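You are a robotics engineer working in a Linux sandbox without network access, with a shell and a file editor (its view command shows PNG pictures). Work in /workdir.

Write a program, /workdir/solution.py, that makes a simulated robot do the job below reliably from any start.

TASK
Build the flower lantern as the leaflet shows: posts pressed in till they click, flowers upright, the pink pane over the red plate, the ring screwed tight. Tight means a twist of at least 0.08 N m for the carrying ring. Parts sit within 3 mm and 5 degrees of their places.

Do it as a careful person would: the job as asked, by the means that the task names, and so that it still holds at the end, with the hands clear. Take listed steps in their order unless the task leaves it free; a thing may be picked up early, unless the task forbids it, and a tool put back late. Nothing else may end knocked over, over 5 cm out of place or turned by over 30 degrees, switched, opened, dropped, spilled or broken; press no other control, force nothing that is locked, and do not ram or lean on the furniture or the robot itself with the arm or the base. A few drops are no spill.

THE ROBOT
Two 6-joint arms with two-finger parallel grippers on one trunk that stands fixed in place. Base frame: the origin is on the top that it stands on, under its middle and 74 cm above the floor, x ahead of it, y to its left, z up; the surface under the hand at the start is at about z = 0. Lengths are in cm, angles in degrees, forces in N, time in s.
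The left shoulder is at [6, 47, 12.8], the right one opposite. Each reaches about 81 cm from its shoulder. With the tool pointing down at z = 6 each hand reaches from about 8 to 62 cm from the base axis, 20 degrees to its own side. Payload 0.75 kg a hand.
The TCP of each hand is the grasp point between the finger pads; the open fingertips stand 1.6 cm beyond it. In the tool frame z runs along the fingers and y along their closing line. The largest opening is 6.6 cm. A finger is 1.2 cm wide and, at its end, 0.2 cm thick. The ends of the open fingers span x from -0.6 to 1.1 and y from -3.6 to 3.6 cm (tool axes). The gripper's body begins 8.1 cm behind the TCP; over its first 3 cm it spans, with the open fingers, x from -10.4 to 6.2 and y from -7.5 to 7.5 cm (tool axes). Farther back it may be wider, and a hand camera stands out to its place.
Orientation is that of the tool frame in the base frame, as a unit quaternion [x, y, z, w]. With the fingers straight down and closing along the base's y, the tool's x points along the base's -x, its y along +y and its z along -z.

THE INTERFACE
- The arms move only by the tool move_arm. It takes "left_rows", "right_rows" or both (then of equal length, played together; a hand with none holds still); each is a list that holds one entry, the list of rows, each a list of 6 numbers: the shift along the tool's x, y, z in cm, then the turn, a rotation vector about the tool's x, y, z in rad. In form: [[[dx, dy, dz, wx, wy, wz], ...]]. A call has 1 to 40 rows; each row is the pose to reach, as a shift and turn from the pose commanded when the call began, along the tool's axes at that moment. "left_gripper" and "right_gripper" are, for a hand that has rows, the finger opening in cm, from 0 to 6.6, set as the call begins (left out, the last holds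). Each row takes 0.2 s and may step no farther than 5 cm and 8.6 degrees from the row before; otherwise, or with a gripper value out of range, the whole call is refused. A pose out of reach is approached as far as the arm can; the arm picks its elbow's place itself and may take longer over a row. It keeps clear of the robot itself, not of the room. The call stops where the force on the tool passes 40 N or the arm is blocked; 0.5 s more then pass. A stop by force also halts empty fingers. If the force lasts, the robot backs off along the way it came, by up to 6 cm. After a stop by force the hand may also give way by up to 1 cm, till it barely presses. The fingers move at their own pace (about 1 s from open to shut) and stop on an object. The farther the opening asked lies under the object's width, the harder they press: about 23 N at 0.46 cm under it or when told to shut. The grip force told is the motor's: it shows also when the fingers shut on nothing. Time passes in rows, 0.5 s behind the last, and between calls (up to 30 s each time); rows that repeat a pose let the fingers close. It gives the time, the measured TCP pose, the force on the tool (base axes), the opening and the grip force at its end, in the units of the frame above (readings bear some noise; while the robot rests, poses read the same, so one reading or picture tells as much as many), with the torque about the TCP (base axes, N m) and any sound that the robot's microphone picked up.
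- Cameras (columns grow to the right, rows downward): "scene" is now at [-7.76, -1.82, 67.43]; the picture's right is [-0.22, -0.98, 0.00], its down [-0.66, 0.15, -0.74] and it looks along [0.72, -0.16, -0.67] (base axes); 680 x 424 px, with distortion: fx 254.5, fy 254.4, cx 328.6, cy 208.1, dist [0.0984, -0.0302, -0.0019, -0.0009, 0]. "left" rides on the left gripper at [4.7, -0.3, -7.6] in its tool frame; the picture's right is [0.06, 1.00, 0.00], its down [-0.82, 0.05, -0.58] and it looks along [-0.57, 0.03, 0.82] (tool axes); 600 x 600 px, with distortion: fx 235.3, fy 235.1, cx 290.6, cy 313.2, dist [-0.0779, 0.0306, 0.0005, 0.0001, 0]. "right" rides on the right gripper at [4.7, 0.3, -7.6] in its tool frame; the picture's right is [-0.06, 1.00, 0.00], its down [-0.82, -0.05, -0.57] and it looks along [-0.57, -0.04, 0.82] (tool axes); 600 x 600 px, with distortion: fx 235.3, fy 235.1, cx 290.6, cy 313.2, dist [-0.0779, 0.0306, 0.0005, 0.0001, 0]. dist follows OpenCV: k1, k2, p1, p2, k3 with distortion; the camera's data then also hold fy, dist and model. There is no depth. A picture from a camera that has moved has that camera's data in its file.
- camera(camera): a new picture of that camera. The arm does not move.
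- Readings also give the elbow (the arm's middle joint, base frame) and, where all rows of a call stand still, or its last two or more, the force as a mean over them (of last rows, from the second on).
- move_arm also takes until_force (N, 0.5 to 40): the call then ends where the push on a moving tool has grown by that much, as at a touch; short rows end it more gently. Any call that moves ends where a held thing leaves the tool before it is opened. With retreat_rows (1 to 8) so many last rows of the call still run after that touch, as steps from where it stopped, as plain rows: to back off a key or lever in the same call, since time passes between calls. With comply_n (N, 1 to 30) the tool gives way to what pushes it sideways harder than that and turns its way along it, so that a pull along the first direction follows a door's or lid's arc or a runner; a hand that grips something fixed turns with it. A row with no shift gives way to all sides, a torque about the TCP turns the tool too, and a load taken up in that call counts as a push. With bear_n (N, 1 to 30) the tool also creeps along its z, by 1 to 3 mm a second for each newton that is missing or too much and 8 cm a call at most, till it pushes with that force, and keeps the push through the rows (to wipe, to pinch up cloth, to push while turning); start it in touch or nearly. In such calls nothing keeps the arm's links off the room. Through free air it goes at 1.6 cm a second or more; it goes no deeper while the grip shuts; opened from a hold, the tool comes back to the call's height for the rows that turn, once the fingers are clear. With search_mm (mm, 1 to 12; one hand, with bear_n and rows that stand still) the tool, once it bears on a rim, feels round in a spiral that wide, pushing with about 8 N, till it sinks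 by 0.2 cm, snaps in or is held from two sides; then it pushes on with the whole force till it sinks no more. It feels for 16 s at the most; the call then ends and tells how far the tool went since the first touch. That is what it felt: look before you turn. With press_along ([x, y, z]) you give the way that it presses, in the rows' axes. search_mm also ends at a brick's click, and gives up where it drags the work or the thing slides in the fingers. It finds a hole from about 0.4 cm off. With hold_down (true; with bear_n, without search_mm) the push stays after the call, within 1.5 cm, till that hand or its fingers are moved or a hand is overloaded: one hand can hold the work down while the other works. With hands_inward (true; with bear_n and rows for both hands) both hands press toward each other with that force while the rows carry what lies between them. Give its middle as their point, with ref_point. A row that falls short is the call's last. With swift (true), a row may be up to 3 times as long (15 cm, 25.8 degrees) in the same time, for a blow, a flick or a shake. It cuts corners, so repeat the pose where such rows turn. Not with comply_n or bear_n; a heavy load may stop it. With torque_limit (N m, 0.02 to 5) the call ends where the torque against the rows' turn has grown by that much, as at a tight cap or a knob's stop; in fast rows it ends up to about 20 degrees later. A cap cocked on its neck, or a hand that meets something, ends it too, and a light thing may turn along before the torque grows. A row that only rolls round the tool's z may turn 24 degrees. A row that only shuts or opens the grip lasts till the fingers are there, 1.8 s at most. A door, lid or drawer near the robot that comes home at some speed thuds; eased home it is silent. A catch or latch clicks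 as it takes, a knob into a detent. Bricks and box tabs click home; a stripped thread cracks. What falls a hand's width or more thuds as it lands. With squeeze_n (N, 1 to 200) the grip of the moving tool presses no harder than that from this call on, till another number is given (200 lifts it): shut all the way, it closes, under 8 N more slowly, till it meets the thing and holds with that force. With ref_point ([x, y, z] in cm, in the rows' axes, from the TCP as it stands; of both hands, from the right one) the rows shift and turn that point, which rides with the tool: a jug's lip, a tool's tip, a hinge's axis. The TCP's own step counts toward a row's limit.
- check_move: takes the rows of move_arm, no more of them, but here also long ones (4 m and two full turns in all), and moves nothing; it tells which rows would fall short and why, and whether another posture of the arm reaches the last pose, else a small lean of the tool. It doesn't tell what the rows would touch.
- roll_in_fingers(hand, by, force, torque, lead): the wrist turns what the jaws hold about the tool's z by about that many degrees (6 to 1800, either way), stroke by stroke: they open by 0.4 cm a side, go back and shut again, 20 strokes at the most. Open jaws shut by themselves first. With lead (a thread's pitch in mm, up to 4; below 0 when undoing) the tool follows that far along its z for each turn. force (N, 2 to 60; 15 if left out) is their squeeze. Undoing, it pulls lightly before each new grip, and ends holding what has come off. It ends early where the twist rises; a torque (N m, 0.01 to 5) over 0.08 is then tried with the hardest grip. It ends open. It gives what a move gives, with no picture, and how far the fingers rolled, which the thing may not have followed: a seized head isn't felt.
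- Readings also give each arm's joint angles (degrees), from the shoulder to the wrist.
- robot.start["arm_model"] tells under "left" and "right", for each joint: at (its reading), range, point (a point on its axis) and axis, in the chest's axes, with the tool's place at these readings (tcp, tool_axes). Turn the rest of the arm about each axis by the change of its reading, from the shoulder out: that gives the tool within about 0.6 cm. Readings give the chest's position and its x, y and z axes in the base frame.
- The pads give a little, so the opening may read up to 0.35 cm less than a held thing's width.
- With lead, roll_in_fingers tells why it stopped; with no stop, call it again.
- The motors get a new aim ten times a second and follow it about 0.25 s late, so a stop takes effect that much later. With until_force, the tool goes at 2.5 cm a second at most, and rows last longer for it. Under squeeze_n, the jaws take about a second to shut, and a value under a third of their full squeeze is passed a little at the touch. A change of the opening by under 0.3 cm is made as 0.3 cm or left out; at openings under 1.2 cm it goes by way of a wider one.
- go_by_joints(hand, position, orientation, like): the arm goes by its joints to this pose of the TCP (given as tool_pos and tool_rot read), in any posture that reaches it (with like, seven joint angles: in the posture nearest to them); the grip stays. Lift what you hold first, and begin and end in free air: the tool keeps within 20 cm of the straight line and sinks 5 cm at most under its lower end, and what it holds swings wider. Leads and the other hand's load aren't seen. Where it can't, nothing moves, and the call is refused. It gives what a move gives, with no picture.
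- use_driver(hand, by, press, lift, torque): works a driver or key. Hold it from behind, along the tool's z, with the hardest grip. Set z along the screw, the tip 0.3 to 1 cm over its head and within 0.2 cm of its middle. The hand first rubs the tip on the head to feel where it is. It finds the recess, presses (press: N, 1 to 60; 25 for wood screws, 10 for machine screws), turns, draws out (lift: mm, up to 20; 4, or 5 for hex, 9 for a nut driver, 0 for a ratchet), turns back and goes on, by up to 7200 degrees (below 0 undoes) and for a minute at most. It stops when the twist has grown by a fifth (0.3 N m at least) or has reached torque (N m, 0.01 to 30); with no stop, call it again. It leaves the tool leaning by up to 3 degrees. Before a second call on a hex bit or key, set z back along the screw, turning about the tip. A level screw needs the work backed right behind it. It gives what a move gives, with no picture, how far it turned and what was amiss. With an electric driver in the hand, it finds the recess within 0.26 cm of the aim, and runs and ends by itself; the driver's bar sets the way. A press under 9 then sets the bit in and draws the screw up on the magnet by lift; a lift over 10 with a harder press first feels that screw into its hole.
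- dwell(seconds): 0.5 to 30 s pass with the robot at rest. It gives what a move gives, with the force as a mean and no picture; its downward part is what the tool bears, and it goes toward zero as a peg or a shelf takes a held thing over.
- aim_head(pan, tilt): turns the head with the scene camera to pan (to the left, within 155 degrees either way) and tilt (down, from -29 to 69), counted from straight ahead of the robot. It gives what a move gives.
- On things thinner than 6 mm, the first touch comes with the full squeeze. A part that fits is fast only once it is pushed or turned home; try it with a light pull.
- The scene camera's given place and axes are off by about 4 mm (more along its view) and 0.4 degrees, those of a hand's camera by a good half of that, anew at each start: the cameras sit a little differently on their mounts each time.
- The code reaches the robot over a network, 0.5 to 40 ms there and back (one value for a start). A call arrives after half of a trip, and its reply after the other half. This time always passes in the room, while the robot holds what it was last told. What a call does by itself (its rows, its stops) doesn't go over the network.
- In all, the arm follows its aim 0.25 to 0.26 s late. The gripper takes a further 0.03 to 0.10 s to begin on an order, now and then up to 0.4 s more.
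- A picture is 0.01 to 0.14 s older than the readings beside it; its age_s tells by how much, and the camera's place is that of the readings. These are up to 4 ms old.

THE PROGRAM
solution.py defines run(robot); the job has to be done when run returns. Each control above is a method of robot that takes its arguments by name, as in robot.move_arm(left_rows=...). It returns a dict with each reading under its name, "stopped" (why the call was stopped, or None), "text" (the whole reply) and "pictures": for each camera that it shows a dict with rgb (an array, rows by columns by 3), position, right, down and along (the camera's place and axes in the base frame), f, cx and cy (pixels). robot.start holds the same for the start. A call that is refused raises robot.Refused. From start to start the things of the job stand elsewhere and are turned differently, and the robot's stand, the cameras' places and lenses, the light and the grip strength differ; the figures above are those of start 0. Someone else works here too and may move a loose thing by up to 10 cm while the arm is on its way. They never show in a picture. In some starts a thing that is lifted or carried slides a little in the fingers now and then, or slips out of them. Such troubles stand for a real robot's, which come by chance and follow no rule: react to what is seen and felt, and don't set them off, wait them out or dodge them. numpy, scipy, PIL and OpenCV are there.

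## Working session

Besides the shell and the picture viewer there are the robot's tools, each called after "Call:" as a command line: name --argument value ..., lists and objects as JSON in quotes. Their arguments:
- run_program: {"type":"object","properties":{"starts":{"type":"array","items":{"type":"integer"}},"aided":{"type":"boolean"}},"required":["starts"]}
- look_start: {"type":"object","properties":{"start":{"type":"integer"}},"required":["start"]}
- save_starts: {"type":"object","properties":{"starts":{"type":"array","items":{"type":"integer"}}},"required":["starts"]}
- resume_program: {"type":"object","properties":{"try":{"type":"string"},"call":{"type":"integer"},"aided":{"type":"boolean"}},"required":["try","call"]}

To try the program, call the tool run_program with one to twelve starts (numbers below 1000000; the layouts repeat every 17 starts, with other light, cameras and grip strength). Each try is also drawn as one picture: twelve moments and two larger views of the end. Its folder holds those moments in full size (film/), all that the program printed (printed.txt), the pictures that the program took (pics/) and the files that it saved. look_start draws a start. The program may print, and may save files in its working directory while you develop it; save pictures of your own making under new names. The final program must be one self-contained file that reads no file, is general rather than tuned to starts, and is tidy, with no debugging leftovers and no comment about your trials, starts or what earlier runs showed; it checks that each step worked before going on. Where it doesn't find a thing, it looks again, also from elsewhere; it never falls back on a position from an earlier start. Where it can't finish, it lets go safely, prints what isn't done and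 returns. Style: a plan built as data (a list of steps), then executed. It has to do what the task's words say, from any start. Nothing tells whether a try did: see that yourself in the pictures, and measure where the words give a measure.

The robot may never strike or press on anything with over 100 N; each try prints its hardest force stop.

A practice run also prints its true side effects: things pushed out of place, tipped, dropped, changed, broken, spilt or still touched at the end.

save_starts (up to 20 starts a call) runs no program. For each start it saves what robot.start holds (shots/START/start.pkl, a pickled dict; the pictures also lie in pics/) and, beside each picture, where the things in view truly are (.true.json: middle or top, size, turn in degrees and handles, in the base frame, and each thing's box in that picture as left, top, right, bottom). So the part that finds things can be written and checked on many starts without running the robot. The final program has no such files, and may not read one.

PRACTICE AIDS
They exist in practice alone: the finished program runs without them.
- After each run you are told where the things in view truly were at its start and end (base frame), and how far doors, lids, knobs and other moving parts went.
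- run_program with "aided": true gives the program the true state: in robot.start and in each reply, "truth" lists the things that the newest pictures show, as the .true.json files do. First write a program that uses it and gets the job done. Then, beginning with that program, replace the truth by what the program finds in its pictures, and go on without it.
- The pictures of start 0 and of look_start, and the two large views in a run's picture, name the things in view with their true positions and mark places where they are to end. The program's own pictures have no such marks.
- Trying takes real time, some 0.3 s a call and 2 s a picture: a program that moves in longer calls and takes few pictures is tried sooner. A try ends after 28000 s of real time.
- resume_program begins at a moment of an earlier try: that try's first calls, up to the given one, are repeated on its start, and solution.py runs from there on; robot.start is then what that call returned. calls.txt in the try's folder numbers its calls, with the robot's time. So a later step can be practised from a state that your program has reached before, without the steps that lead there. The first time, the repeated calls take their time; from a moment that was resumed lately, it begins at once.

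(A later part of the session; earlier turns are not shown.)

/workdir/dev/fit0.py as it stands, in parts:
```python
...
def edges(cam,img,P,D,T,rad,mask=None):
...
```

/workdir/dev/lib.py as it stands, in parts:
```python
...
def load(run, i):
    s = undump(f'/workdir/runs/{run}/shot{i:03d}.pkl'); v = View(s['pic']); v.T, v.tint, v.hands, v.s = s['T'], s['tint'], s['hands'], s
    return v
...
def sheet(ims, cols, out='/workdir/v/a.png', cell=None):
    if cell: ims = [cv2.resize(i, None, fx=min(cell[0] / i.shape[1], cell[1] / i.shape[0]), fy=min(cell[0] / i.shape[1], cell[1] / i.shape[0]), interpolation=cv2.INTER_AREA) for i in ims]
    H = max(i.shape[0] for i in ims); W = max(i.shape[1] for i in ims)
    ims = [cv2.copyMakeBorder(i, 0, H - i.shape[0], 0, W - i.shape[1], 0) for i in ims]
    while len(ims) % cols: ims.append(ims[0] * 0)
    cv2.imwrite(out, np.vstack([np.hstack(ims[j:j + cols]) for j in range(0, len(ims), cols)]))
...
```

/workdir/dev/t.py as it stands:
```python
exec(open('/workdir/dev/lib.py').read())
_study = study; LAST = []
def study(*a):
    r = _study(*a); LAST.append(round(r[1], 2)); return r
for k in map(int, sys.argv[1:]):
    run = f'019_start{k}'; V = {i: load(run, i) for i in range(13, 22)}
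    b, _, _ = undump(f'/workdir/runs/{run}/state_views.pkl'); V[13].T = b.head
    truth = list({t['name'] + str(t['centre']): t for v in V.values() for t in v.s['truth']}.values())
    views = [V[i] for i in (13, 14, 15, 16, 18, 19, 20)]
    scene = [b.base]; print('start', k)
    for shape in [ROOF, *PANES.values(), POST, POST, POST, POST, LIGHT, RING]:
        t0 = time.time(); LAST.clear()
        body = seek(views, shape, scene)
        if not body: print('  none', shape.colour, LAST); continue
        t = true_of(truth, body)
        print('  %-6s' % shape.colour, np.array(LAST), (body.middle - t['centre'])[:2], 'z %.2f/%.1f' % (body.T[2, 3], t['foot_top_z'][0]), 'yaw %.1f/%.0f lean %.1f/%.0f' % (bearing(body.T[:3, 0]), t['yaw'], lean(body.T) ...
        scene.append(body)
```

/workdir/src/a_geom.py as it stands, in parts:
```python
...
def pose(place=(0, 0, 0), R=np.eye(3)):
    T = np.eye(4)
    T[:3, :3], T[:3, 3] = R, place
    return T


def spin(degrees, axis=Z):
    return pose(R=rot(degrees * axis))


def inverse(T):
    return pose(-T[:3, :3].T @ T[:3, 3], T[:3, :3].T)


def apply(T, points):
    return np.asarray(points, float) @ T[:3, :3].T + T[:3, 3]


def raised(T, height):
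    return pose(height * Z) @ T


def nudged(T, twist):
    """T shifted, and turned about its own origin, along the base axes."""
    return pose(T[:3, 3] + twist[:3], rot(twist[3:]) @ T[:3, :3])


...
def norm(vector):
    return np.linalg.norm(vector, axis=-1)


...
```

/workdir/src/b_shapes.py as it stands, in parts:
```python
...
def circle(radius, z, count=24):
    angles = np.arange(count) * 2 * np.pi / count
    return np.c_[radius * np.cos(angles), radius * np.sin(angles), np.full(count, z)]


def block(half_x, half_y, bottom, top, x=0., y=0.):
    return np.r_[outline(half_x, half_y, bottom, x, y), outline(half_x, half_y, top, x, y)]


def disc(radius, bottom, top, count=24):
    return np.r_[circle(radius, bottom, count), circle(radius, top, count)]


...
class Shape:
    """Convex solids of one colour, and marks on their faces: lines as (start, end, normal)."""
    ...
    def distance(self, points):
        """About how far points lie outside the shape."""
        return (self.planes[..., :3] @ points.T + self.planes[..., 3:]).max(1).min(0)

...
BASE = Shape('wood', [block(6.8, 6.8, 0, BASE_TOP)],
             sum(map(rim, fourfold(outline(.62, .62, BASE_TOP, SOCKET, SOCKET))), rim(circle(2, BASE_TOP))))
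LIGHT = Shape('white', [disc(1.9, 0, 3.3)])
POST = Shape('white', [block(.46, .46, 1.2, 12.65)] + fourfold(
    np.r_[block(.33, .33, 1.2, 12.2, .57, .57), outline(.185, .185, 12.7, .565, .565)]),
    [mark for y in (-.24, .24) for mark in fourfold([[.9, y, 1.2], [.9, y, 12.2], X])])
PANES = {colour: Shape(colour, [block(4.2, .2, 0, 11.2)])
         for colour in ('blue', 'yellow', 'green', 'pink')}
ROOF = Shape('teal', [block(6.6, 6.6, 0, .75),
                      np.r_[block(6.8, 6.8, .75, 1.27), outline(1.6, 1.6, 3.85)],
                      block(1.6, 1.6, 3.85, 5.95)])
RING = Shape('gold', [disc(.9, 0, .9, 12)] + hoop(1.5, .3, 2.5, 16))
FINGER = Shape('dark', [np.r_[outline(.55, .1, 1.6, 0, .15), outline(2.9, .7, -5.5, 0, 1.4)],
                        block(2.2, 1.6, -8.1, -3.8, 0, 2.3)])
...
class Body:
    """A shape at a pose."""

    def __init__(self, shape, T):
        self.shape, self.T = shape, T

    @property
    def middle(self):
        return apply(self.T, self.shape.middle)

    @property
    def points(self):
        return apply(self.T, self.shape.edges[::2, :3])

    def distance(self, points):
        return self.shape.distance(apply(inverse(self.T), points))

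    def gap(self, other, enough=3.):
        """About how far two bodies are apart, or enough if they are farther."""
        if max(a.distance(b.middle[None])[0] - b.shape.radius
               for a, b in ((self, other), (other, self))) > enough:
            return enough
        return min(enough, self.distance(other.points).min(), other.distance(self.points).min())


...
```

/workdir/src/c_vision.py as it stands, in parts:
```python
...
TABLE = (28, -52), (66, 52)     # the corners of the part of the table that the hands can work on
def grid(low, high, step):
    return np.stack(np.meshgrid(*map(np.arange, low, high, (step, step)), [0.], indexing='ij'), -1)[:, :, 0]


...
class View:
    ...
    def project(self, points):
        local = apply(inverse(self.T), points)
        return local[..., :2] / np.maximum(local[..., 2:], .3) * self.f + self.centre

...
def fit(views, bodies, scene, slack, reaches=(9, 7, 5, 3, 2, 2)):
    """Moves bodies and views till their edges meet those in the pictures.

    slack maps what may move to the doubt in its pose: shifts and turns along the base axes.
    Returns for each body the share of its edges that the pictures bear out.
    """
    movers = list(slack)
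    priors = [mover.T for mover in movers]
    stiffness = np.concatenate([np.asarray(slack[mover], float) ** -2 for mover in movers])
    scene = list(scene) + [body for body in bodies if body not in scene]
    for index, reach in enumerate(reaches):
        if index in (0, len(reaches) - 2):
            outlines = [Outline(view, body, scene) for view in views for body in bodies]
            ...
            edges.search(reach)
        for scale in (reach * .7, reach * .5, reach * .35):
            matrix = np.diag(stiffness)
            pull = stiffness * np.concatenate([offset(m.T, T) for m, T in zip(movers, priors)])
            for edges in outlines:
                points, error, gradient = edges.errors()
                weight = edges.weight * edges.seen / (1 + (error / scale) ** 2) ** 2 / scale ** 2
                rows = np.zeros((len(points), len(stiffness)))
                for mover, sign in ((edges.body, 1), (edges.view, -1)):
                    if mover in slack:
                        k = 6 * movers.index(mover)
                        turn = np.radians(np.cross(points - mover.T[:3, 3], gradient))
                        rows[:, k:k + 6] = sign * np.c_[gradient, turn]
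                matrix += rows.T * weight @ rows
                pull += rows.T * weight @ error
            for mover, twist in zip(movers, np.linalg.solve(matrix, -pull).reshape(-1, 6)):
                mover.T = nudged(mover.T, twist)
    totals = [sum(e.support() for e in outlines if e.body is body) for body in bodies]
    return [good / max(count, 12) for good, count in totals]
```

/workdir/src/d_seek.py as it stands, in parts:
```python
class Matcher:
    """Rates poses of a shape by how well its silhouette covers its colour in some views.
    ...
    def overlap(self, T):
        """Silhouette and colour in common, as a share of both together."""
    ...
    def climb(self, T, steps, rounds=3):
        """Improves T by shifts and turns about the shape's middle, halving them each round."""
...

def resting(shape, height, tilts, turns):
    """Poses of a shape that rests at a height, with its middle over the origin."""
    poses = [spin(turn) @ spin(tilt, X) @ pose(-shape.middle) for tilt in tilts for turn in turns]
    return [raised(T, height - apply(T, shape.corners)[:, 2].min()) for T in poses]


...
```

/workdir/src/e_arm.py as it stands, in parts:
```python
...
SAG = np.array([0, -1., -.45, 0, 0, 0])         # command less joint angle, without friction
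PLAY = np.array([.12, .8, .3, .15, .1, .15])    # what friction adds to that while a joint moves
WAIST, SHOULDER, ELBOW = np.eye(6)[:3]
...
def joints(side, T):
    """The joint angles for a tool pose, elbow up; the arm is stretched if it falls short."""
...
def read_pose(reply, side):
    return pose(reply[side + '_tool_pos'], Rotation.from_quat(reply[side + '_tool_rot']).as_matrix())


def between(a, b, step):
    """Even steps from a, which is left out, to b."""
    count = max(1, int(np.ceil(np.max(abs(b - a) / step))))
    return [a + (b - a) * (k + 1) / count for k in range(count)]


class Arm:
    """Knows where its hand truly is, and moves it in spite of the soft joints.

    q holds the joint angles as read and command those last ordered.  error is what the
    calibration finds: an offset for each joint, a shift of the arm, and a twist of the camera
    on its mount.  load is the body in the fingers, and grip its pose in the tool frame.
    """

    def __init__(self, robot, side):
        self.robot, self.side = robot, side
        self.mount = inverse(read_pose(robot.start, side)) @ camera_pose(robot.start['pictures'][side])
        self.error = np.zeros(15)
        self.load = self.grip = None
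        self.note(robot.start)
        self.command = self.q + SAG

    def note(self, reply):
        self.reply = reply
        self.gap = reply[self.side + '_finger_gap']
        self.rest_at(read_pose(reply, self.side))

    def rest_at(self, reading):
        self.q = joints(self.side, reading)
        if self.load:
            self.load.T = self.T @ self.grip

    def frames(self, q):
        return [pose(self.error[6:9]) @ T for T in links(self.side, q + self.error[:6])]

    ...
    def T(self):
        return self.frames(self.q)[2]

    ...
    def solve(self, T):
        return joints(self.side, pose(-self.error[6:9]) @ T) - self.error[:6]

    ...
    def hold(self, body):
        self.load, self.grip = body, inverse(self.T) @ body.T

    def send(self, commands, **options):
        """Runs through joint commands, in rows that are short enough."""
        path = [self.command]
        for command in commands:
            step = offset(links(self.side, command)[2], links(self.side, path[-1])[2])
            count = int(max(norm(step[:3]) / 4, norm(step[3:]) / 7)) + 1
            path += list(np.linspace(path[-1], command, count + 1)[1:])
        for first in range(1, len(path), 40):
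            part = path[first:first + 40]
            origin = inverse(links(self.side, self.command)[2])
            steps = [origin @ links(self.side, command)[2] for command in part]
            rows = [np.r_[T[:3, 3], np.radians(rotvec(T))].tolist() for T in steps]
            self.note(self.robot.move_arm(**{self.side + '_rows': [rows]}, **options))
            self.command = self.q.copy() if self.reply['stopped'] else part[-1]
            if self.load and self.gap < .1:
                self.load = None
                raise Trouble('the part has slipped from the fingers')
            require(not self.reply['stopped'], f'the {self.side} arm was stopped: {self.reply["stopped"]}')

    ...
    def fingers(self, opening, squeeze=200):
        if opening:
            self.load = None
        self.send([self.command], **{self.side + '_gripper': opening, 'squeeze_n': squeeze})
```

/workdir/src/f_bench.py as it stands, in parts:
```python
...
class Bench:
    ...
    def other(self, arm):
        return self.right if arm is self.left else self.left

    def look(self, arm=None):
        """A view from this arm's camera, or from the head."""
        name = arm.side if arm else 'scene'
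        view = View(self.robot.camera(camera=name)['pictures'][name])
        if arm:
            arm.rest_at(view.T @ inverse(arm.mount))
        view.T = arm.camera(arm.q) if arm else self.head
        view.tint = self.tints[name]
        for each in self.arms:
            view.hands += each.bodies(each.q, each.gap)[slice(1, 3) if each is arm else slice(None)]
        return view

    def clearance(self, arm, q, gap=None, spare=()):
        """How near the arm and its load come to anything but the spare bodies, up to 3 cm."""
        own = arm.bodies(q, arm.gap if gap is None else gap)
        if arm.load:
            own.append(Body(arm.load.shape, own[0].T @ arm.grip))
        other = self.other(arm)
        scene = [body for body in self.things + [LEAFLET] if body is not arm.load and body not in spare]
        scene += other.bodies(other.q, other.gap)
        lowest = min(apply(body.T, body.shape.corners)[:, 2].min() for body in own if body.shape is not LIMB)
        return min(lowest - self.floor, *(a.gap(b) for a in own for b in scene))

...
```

View /workdir/v/a.png

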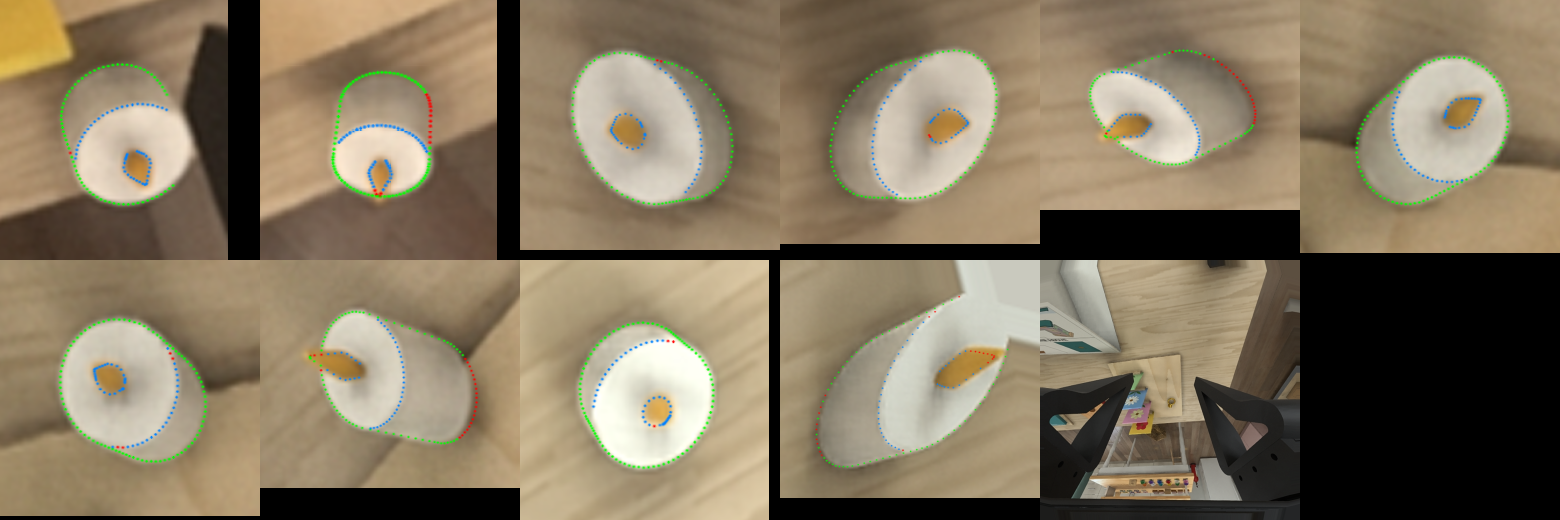

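```bash
cd /workdir; python - <<'E'
p='/workdir/src/b_shapes.py'; s=open(p).read()
s=s.replace("LIGHT = Shape('white', [disc(1.9, 0, 3.3)])","LIGHT = Shape('white', [disc(1.9, 0, 3), np.r_[circle(.2, 3, 8), circle(.47, 3.7, 8), circle(.08, 5, 8)]])")
s=s.replace("""                      block(1.6, 1.6, 3.85, 5.95)])""","""                      block(1.6, 1.6, 3.85, 5.95), disc(.3, 5.95, 6.7, 12)])""")
open(p,'w').write(s)
p='/workdir/src/d_seek.py'; s=open(p).read()
i=s.index("def resting(")
s=s[:i]+'''def resting(shape, heights, tilt, turns):
    """Poses of a shape that rests at these heights, with its middle over the origin."""
    poses = [spin(turn) @ spin(tilt, X) @ pose(-shape.middle) for turn in turns]
    return [raised(T, height - apply(T, shape.corners)[:, 2].min()) for height in heights for T in poses]


BOARD = .9      # the height of the racks' boards
RESTS = {
    BASE: resting(BASE, [0], 0, range(0, 90, 10)),
    LIGHT: resting(LIGHT, [0, BOARD], 0, [0]) + resting(LIGHT, [0], 24, range(0, 360, 45)),
    POST: resting(POST, [2.3], 0, range(0, 90, 15)),
    ROOF: resting(ROOF, [BOARD, 0], 0, range(0, 90, 10)),
    RING: (resting(RING, [BOARD, 0], 101, range(0, 360, 20)) + resting(RING, [BOARD, 0], 0, range(0, 180, 20))),
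    **{pane: resting(pane, [BOARD], 0, range(90, 270, 10)) for pane in PANES.values()}}
LOOSE = np.array([2., 2., 1., 4., 4., 10.])     # the doubt in a pose that is only roughly known
RESTING = np.array([1., 1., .15, 2., 2., 10.])  # the same for a thing that rests as it should


def study(views, shape, place, scene):
    """The shape as it lies near a place, and how well the views bear that out, from 0 to 1."""
    matcher = Matcher(views, shape, scene, place)
    shifts = grid(place[:2] - 2.4, place[:2] + 2.5, .3).reshape(-1, 3)
    starts = [pose(shifts[matcher.merit(rest, shifts).argmax()]) @ rest for rest in RESTS[shape]]
    results = []
    for start in sorted(starts, key=matcher.score)[::-1][:10 if shape is LIGHT else 4]:
        body = Body(shape, matcher.climb(start, np.array([.3, .3, 0, 0, 0, 5]), 2))
        support = fit(views, [body], scene, {body: RESTING}, (5, 3, 2, 2))[0]
        results.append((body, .7 * support + .3 * matcher.overlap(body.T)))
    return max(results, key=lambda result: result[1])


def seek(views, shape, scene, low=TABLE[0], high=TABLE[1]):
    """The likeliest body of a shape between low and high that is not in the scene yet, or None."""
    matcher = Matcher(views, shape, scene)
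    rest, places = RESTS[shape][0], grid(low, high, min(1., shape.radius / 8))
    merit = cv2.GaussianBlur(matcher.merit(rest, places), (0, 0), .7)
    peaks = (merit == cv2.dilate(merit, np.ones((7, 7), np.uint8))) & (merit > merit.max() - 2)
    guesses = [Body(shape, pose(place) @ rest) for place in places[peaks][np.argsort(-merit[peaks])[:12]]]
    guesses = [guess for guess in guesses if all(other.distance(guess.middle[None])[0] > 1 for other in scene)]
    best = None, .5
    for guess in sorted(guesses, key=lambda guess: -matcher.overlap(guess.T))[:3]:
        body, trust = study(views, shape, guess.middle, scene)
        if trust > best[1] and all(body.gap(other) > -.3 for other in scene):
            best = body, trust
        if best[1] > .65:
            break
    return best[0]


'''
open(p,'w').write(s)
E
python dev/t.py 0 10 7 > /tmp/a & python dev/t.py 4 9 11 > /tmp/b; wait; cat /tmp/a /tmp/b | grep -v "blue\|green\|pink\|teal"
```

```text
start 0
  yellow [0.66] [-0.15 -0.07] z 0.88/0.9 yaw 86.3/86 lean 1.2/2 3.0
  white  [0.79] [-0.25 -0.17] z 1.05/1.1 yaw 82.8/86 lean 0.1/0 3.0
  white  [0.85] [-0.33 -0.04] z 1.07/1.1 yaw 83.1/86 lean 0.3/0 2.6
  white  [0.85] [-0.32 -0.11] z 1.14/1.1 yaw -5.6/86 lean 0.2/0 2.9
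  white  [0.71] [-0.01 -0.2 ] z 1.13/1.1 yaw 38.8/86 lean 0.4/0 2.3
  white  [0.9] [-0.22 -0.03] z 0.13/0.0 yaw 9.4/104 lean 0.8/0 6.8
  gold   [0.72] [-0.15  0.08] z 0.92/0.9 yaw 90.8/86 lean 0.6/0 7.2
start 10
  yellow [0.69] [ 0.27 -0.22] z 1.02/0.9 yaw 96.9/97 lean 0.9/2 2.9
  white  [0.84] [-0.08 -0.23] z 1.17/1.1 yaw 87.8/88 lean 0.3/0 3.1
  white  [0.71] [-0.05 -0.15] z 1.13/1.1 yaw -4.8/88 lean 2.2/0 2.2
  white  [0.8] [-0.19 -0.2 ] z 1.14/1.1 yaw -1.2/88 lean 0.2/0 2.4
  white  [0.84] [-0.14 -0.2 ] z 1.17/1.1 yaw 88.1/88 lean 0.2/0 2.3
  white  [0.91] [ 0.22 -0.13] z 1.09/-0.4 yaw -82.8/71 lean 27.2/28 5.8
  gold   [0.75] [0.29 0.  ] z 1.02/0.9 yaw 97.4/97 lean 0.7/0 6.8
start 7
  yellow [0.61 0.24 0.4 ] [0.35 0.01] z 0.60/0.9 yaw 89.9/90 lean 0.4/2 6.5
  white  [0.82] [ 0.38 -0.04] z 1.14/1.1 yaw 84.6/87 lean 0.8/0 2.8
  white  [0.82] [0.26 0.04] z 1.05/1.1 yaw 87.0/87 lean 1.1/0 2.1
  white  [0.84] [0.19 0.1 ] z 1.08/1.1 yaw 83.5/87 lean 0.7/0 2.3
  white  [0.77] [0.17 0.04] z 1.01/1.1 yaw 81.4/87 lean 0.8/0 2.5
  white  [0.82] [0.32 0.19] z 0.00/0.0 yaw 8.4/129 lean 1.0/0 6.4
  gold   [0.66] [0.09 0.08] z 1.84/0.2 yaw -113.4/-114 lean 102.0/101 6.6
start 4
  yellow [0.58 0.24 0.32] [-0.25  0.09] z 0.87/0.9 yaw 91.2/91 lean 0.7/2 7.2
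  white  [0.77] [0.1  0.35] z 1.11/1.1 yaw 78.7/79 lean 1.3/0 3.3
  white  [0.76] [-0.05  0.29] z 1.28/1.1 yaw -10.1/79 lean 1.2/0 2.3
  white  [0.71] [0.28 0.3 ] z 1.11/1.1 yaw -7.1/79 lean 2.3/0 2.7
  white  [0.76] [0.31 0.02] z 1.30/1.1 yaw 80.8/79 lean 3.6/0 2.4
  white  [0.7] [-0.1   0.23] z 0.78/0.9 yaw -110.0/-86 lean 23.7/0 7.4
  gold   [0.67] [-0.1   0.61] z 1.21/0.2 yaw -60.3/-60 lean 99.7/101 6.7
start 9
  yellow [0.69] [-0.06 -0.02] z 0.93/0.9 yaw 90.3/90 lean 0.5/2 2.8
  white  [0.84] [ 0.   -0.07] z 1.34/1.1 yaw 0.8/92 lean 0.5/0 2.8
  white  [0.76] [ 0.15 -0.07] z 1.19/1.1 yaw 93.6/92 lean 0.2/0 2.2
  white  [0.87] [ 0.04 -0.04] z 1.25/1.1 yaw 91.6/92 lean 0.4/0 2.2
  white  [0.82] [ 0.07 -0.07] z 1.28/1.1 yaw 91.2/92 lean 0.6/0 2.2
  white  [0.91] [-0.06  0.04] z 0.43/0.0 yaw 6.3/178 lean 0.5/0 7.0
  gold   [0.74] [-0.07  0.13] z 1.95/0.2 yaw -23.5/-23 lean 99.9/101 6.5
start 11
  yellow [0.61 0.3  0.39] [0.28 0.48] z 0.87/0.9 yaw 89.0/94 lean 2.0/2 6.0
  white  [0.77] [0.3  0.34] z 1.12/1.1 yaw 92.6/86 lean 0.5/0 2.8
  white  [0.78] [0.38 0.43] z 1.18/1.1 yaw 87.9/86 lean 1.3/0 2.5
  white  [0.77] [0.31 0.34] z 1.25/1.1 yaw 90.3/86 lean 1.7/0 2.3
  white  [0.81] [0.36 0.26] z 1.21/1.1 yaw -3.6/86 lean 2.7/0 2.1
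  white  [0.81] [-0.11  0.46] z 0.78/-0.2 yaw 93.1/16 lean 23.7/23 6.3
  gold   [0.72] [-0.07  0.41] z 1.98/0.2 yaw -33.6/-33 lean 101.6/101 6.1
```

```bash
cd /workdir; cat > dev/t2.py <<'E'
exec(open('/workdir/dev/lib.py').read())
ims=[]
for k,idx in ((9,(1,7,8,9,16,20)),(0,(1,2,4,7,16,20))):
    for i in idx:
        v=load(f'019_start{k}',i); t=[t for t in v.s['truth'] if 'base' in t['name']]
        if not t: continue
        t=t[0]
        p=v.project(np.array(t['centre'])).astype(int); r=int(11*235/norm(v.T[:3,3]-t['centre'])*1.2); x0,y0=np.maximum(p-r,0)
        ims+= [cv2.resize(v.rgb[y0:y0+2*r,x0:x0+2*r,::-1],(260,260),interpolation=cv2.INTER_CUBIC)]
sheet(ims,6)
E
python dev/t2.py
```

```text
(no output)
```

View /workdir/v/a.png

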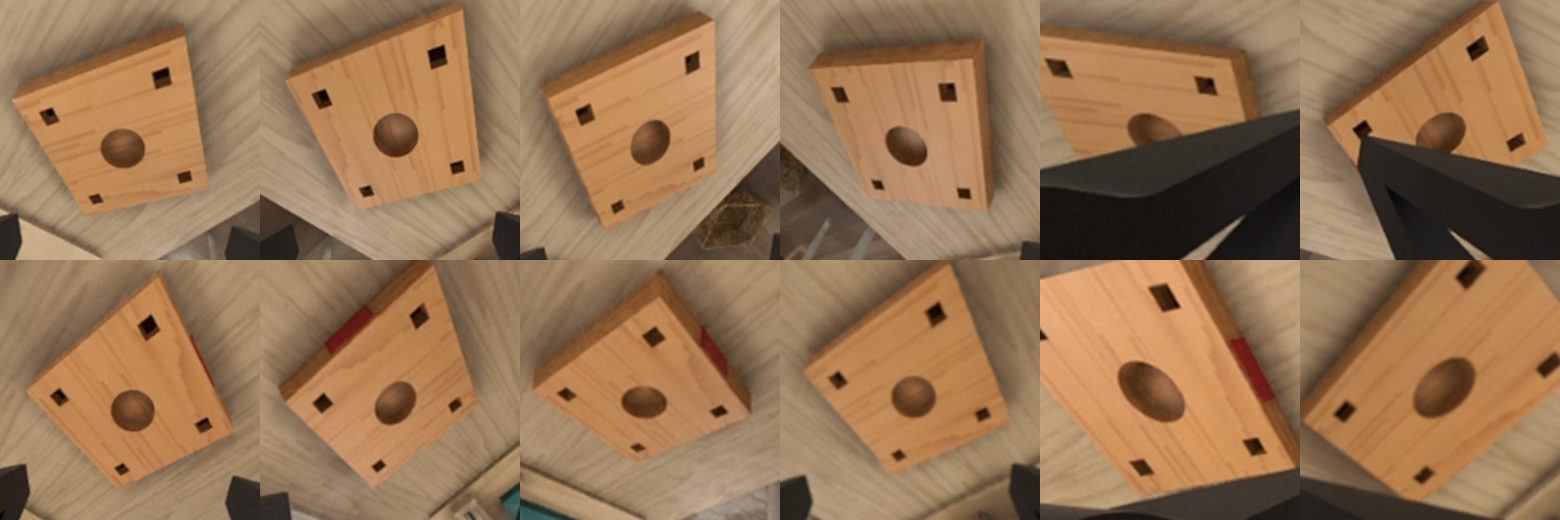

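```bash
cd /workdir; python - <<'E'
p='/workdir/src/b_shapes.py'; s=open(p).read()
s=s.replace('''    """A shape at a pose."""

    def __init__(self, shape, T):
        self.shape, self.T = shape, T
''','''    """A shape at a pose, which may ride with a carrier: an arm or another body."""

    def __init__(self, shape, T):
        self.shape, self.local, self.carrier = shape, T, None

    @property
    def T(self):
        return self.carrier.T @ self.local if self.carrier else self.local

    @T.setter
    def T(self, T):
        self.local = inverse(self.carrier.T) @ T if self.carrier else T

    def ride(self, carrier):
        T, self.carrier = self.T, carrier
        self.T = T
''')
s=s.replace("FINGER = Shape(","""HOLDERS = {POST: Shape('table', [block(5.2, 5.2, -1.1, -.2), block(2.5, 2.5, -.2, 1.2)]),
           **dict.fromkeys(PANES.values(), Shape('table', [block(4.6, .9, 0, 2)]))}
FINGER = Shape(""")
open(p,'w').write(s)

p='/workdir/src/c_vision.py'; s=open(p).read()
s=s.replace("""                for mover, sign in ((edges.body, 1), (edges.view, -1)):
""","""                own = edges.body if edges.body in slack else edges.body.carrier
                for mover, sign in ((own, 1), (edges.view, -1)):
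""")
s=s.replace("""            for mover, twist in zip(movers, np.linalg.solve(matrix, -pull).reshape(-1, 6)):
                mover.T = nudged(mover.T, twist)
""","""            twists = np.linalg.solve(matrix, -pull).reshape(-1, 6)
            for mover, T in [(m, nudged(m.T, twist)) for m, twist in zip(movers, twists)]:
                mover.T = T
""")
s=s.replace("""    slack maps what may move to the doubt in its pose: shifts and turns along the base axes.
""","""    slack maps what may move, carriers first, to the doubt in its pose: shifts and turns along
    the base axes.
""").replace("the base axes.\n    Returns for each body the share of its edges that the pictures bear out.","the base axes.  Returns for each body the share of its edges that the pictures bear out.")
open(p,'w').write(s)

p='/workdir/src/d_seek.py'; s=open(p).read()
s=s.replace("""    for start in sorted(starts, key=matcher.score)[::-1][:10 if shape is LIGHT else 4]:""","""    for start in sorted(starts, key=matcher.score)[-4:] if len(starts) > 10 else starts:""")
s=s.replace("""    guesses = [guess for guess in guesses if all(other.distance(guess.middle[None])[0] > 1 for other in scene)]
""","""    parts = [body for body in scene if body.shape in RESTS]
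    guesses = [guess for guess in guesses if all(part.distance(guess.middle[None])[0] > 1 for part in parts)]
""").replace("all(body.gap(other) > -.3 for other in scene)","all(body.gap(part) > -.3 for part in parts)")
open(p,'w').write(s)

p='/workdir/src/e_arm.py'; s=open(p).read()
s=s.replace("""    on its mount.  load is the body in the fingers, and grip its pose in the tool frame.""","""    on its mount.  load is the body in the fingers.""")
s=s.replace("        self.load = self.grip = None\n","        self.load = None\n")
s=s.replace("""        self.rest_at(read_pose(reply, self.side))

    def rest_at(self, reading):
        self.q = joints(self.side, reading)
        if self.load:
            self.load.T = self.T @ self.grip
""","""        self.q = joints(self.side, read_pose(reply, self.side))
""")
s=s.replace("""        self.load, self.grip = body, inverse(self.T) @ body.T
""","""        if self.load and self.load.carrier is self:
            self.load.ride(None)
        self.load = body
        if body:
            body.ride(self)

    def bringing(self, T):
        \"\"\"The tool's pose that puts the load at T.\"\"\"
        return T @ inverse(self.load.local)
""")
s=s.replace("""                self.load = None
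                raise""","""                self.hold(None)
                raise""").replace("""        if opening:
            self.load = None
""","""        if opening:
            self.hold(None)
""")
s=s.rstrip()+'''

    def gains(self, point):
        """Where a point of the load is, and how far a degree of waist, shoulder and elbow moves it."""
        local = apply(self.load.local, point)
        place = apply(self.T, local)
        return place, np.transpose([apply(self.frames(self.q + axis)[2], local) - place
                                    for axis in (WAIST, SHOULDER, ELBOW)])

    def urged(self, turns):
        """The command that takes up the friction of waist, shoulder and elbow and adds these turns."""
        turns = np.r_[turns, 0, 0, 0]
        way, wind = np.sign(turns), self.command - SAG - self.q
        return self.command + way * np.maximum(PLAY - way * wind, 0) + turns

    def aim(self, point, target, within=.04):
        """Works waist and elbow till the shoulder alone would swing a point of the load onto target.

        The wrist's joints, which move in jerks, are left alone.
        """
        for _ in range(16):
            place, gains = self.gains(point)
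            turns = np.linalg.solve(gains, target - place)
            off = (abs(turns) * norm(gains.T) > within) * [1, 0, 1]
            if not off.any():
                return
            self.send([self.urged(.7 * turns * off)])

    def dip(self, point, height):
        """Swings a point of the load down toward a height by the shoulder; gives the height it reaches."""
        place, gains = self.gains(point)
        self.send(between(self.command, self.urged([0, (height - place[2]) / gains[2, 1], 0]), .25))
        return self.gains(point)[0][2]


'''
open(p,'w').write(s)

p='/workdir/src/f_bench.py'; s=open(p).read()
s=s.replace("            arm.rest_at(view.T @ inverse(arm.mount))","            arm.q = joints(arm.side, view.T @ inverse(arm.mount))")
s=s.replace("own[0].T @ arm.grip","own[0].T @ arm.load.local")
open(p,'w').write(s)
E
cat src/f_bench.py | sed -n 1,60p
```

```text
# ------------------------------------------------------------------------------------- bench

LEAFLET = Body(Shape('none', [np.r_[outline(12.5, 28, 0, 17.5, -5), outline(5, 28, 27, 10, -5)]]), pose())
STATIONS = (0, 20, 0), (-35, 35, 50), (-30, 50, -40), (0, 50, 0), (30, 50, 40), (35, 35, -50)
ARM_DOUBT = np.array([1, 1, 1, 3, 3, 3, .7, .7, .7, .3, .3, .3, .25, .25, .25])


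class Bench:
    """The robot, and what it knows of the things on the table."""

    def __init__(self, robot):
        self.robot = robot
        self.arms = self.left, self.right = Arm(robot, 'left'), Arm(robot, 'right')
        self.tints = {name: View(picture).table_tint() for name, picture in robot.start['pictures'].items()}
        self.head = camera_pose(robot.start['pictures']['scene'])
        self.things = []
        self.floor = 15.        # the hands keep above this until the table has been surveyed

    def other(self, arm):
        return self.right if arm is self.left else self.left

    def look(self, arm=None):
        """A view from this arm's camera, or from the head."""
        name = arm.side if arm else 'scene'
        view = View(self.robot.camera(camera=name)['pictures'][name])
        if arm:
            arm.q = joints(arm.side, view.T @ inverse(arm.mount))
        view.T = arm.camera(arm.q) if arm else self.head
        view.tint = self.tints[name]
        for each in self.arms:
            view.hands += each.bodies(each.q, each.gap)[slice(1, 3) if each is arm else slice(None)]
        return view

    def clearance(self, arm, q, gap=None, spare=()):
        """How near the arm and its load come to anything but the spare bodies, up to 3 cm."""
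        own = arm.bodies(q, arm.gap if gap is None else gap)
        if arm.load:
            own.append(Body(arm.load.shape, own[0].T @ arm.load.local))
        other = self.other(arm)
        scene = [body for body in self.things + [LEAFLET] if body is not arm.load and body not in spare]
        scene += other.bodies(other.q, other.gap)
        lowest = min(apply(body.T, body.shape.corners)[:, 2].min() for body in own if body.shape is not LIMB)
        return min(lowest - self.floor, *(a.gap(b) for a in own for b in scene))

    def travel(self, arm, T):
        """Takes a hand to a pose by its joints, over whatever is in the way."""
        start, goal = arm.q, arm.solve(T)
        margin = min(2., self.clearance(arm, start), self.clearance(arm, goal)) - .3
        for lift in (0, 5, 10, 15, 22, 30, 40):
            stops = start, start - lift * SHOULDER, goal - lift * SHOULDER, goal
            path = [q for a, b in zip(stops, stops[1:]) if abs(a - b).max() > .01
                    for q in between(a, b, [3, 3, 4, 6, 6, 7])]
            if all(self.clearance(arm, q) > margin for q in path):
                return arm.follow(path)
        raise Trouble(f'the {arm.side} arm has no free way')

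    def park(self, arm):
        out = np.sign(SHOULDERS[arm.side][1])
        self.travel(arm, tool((42, 40 * out, 25), -35 * out))
```

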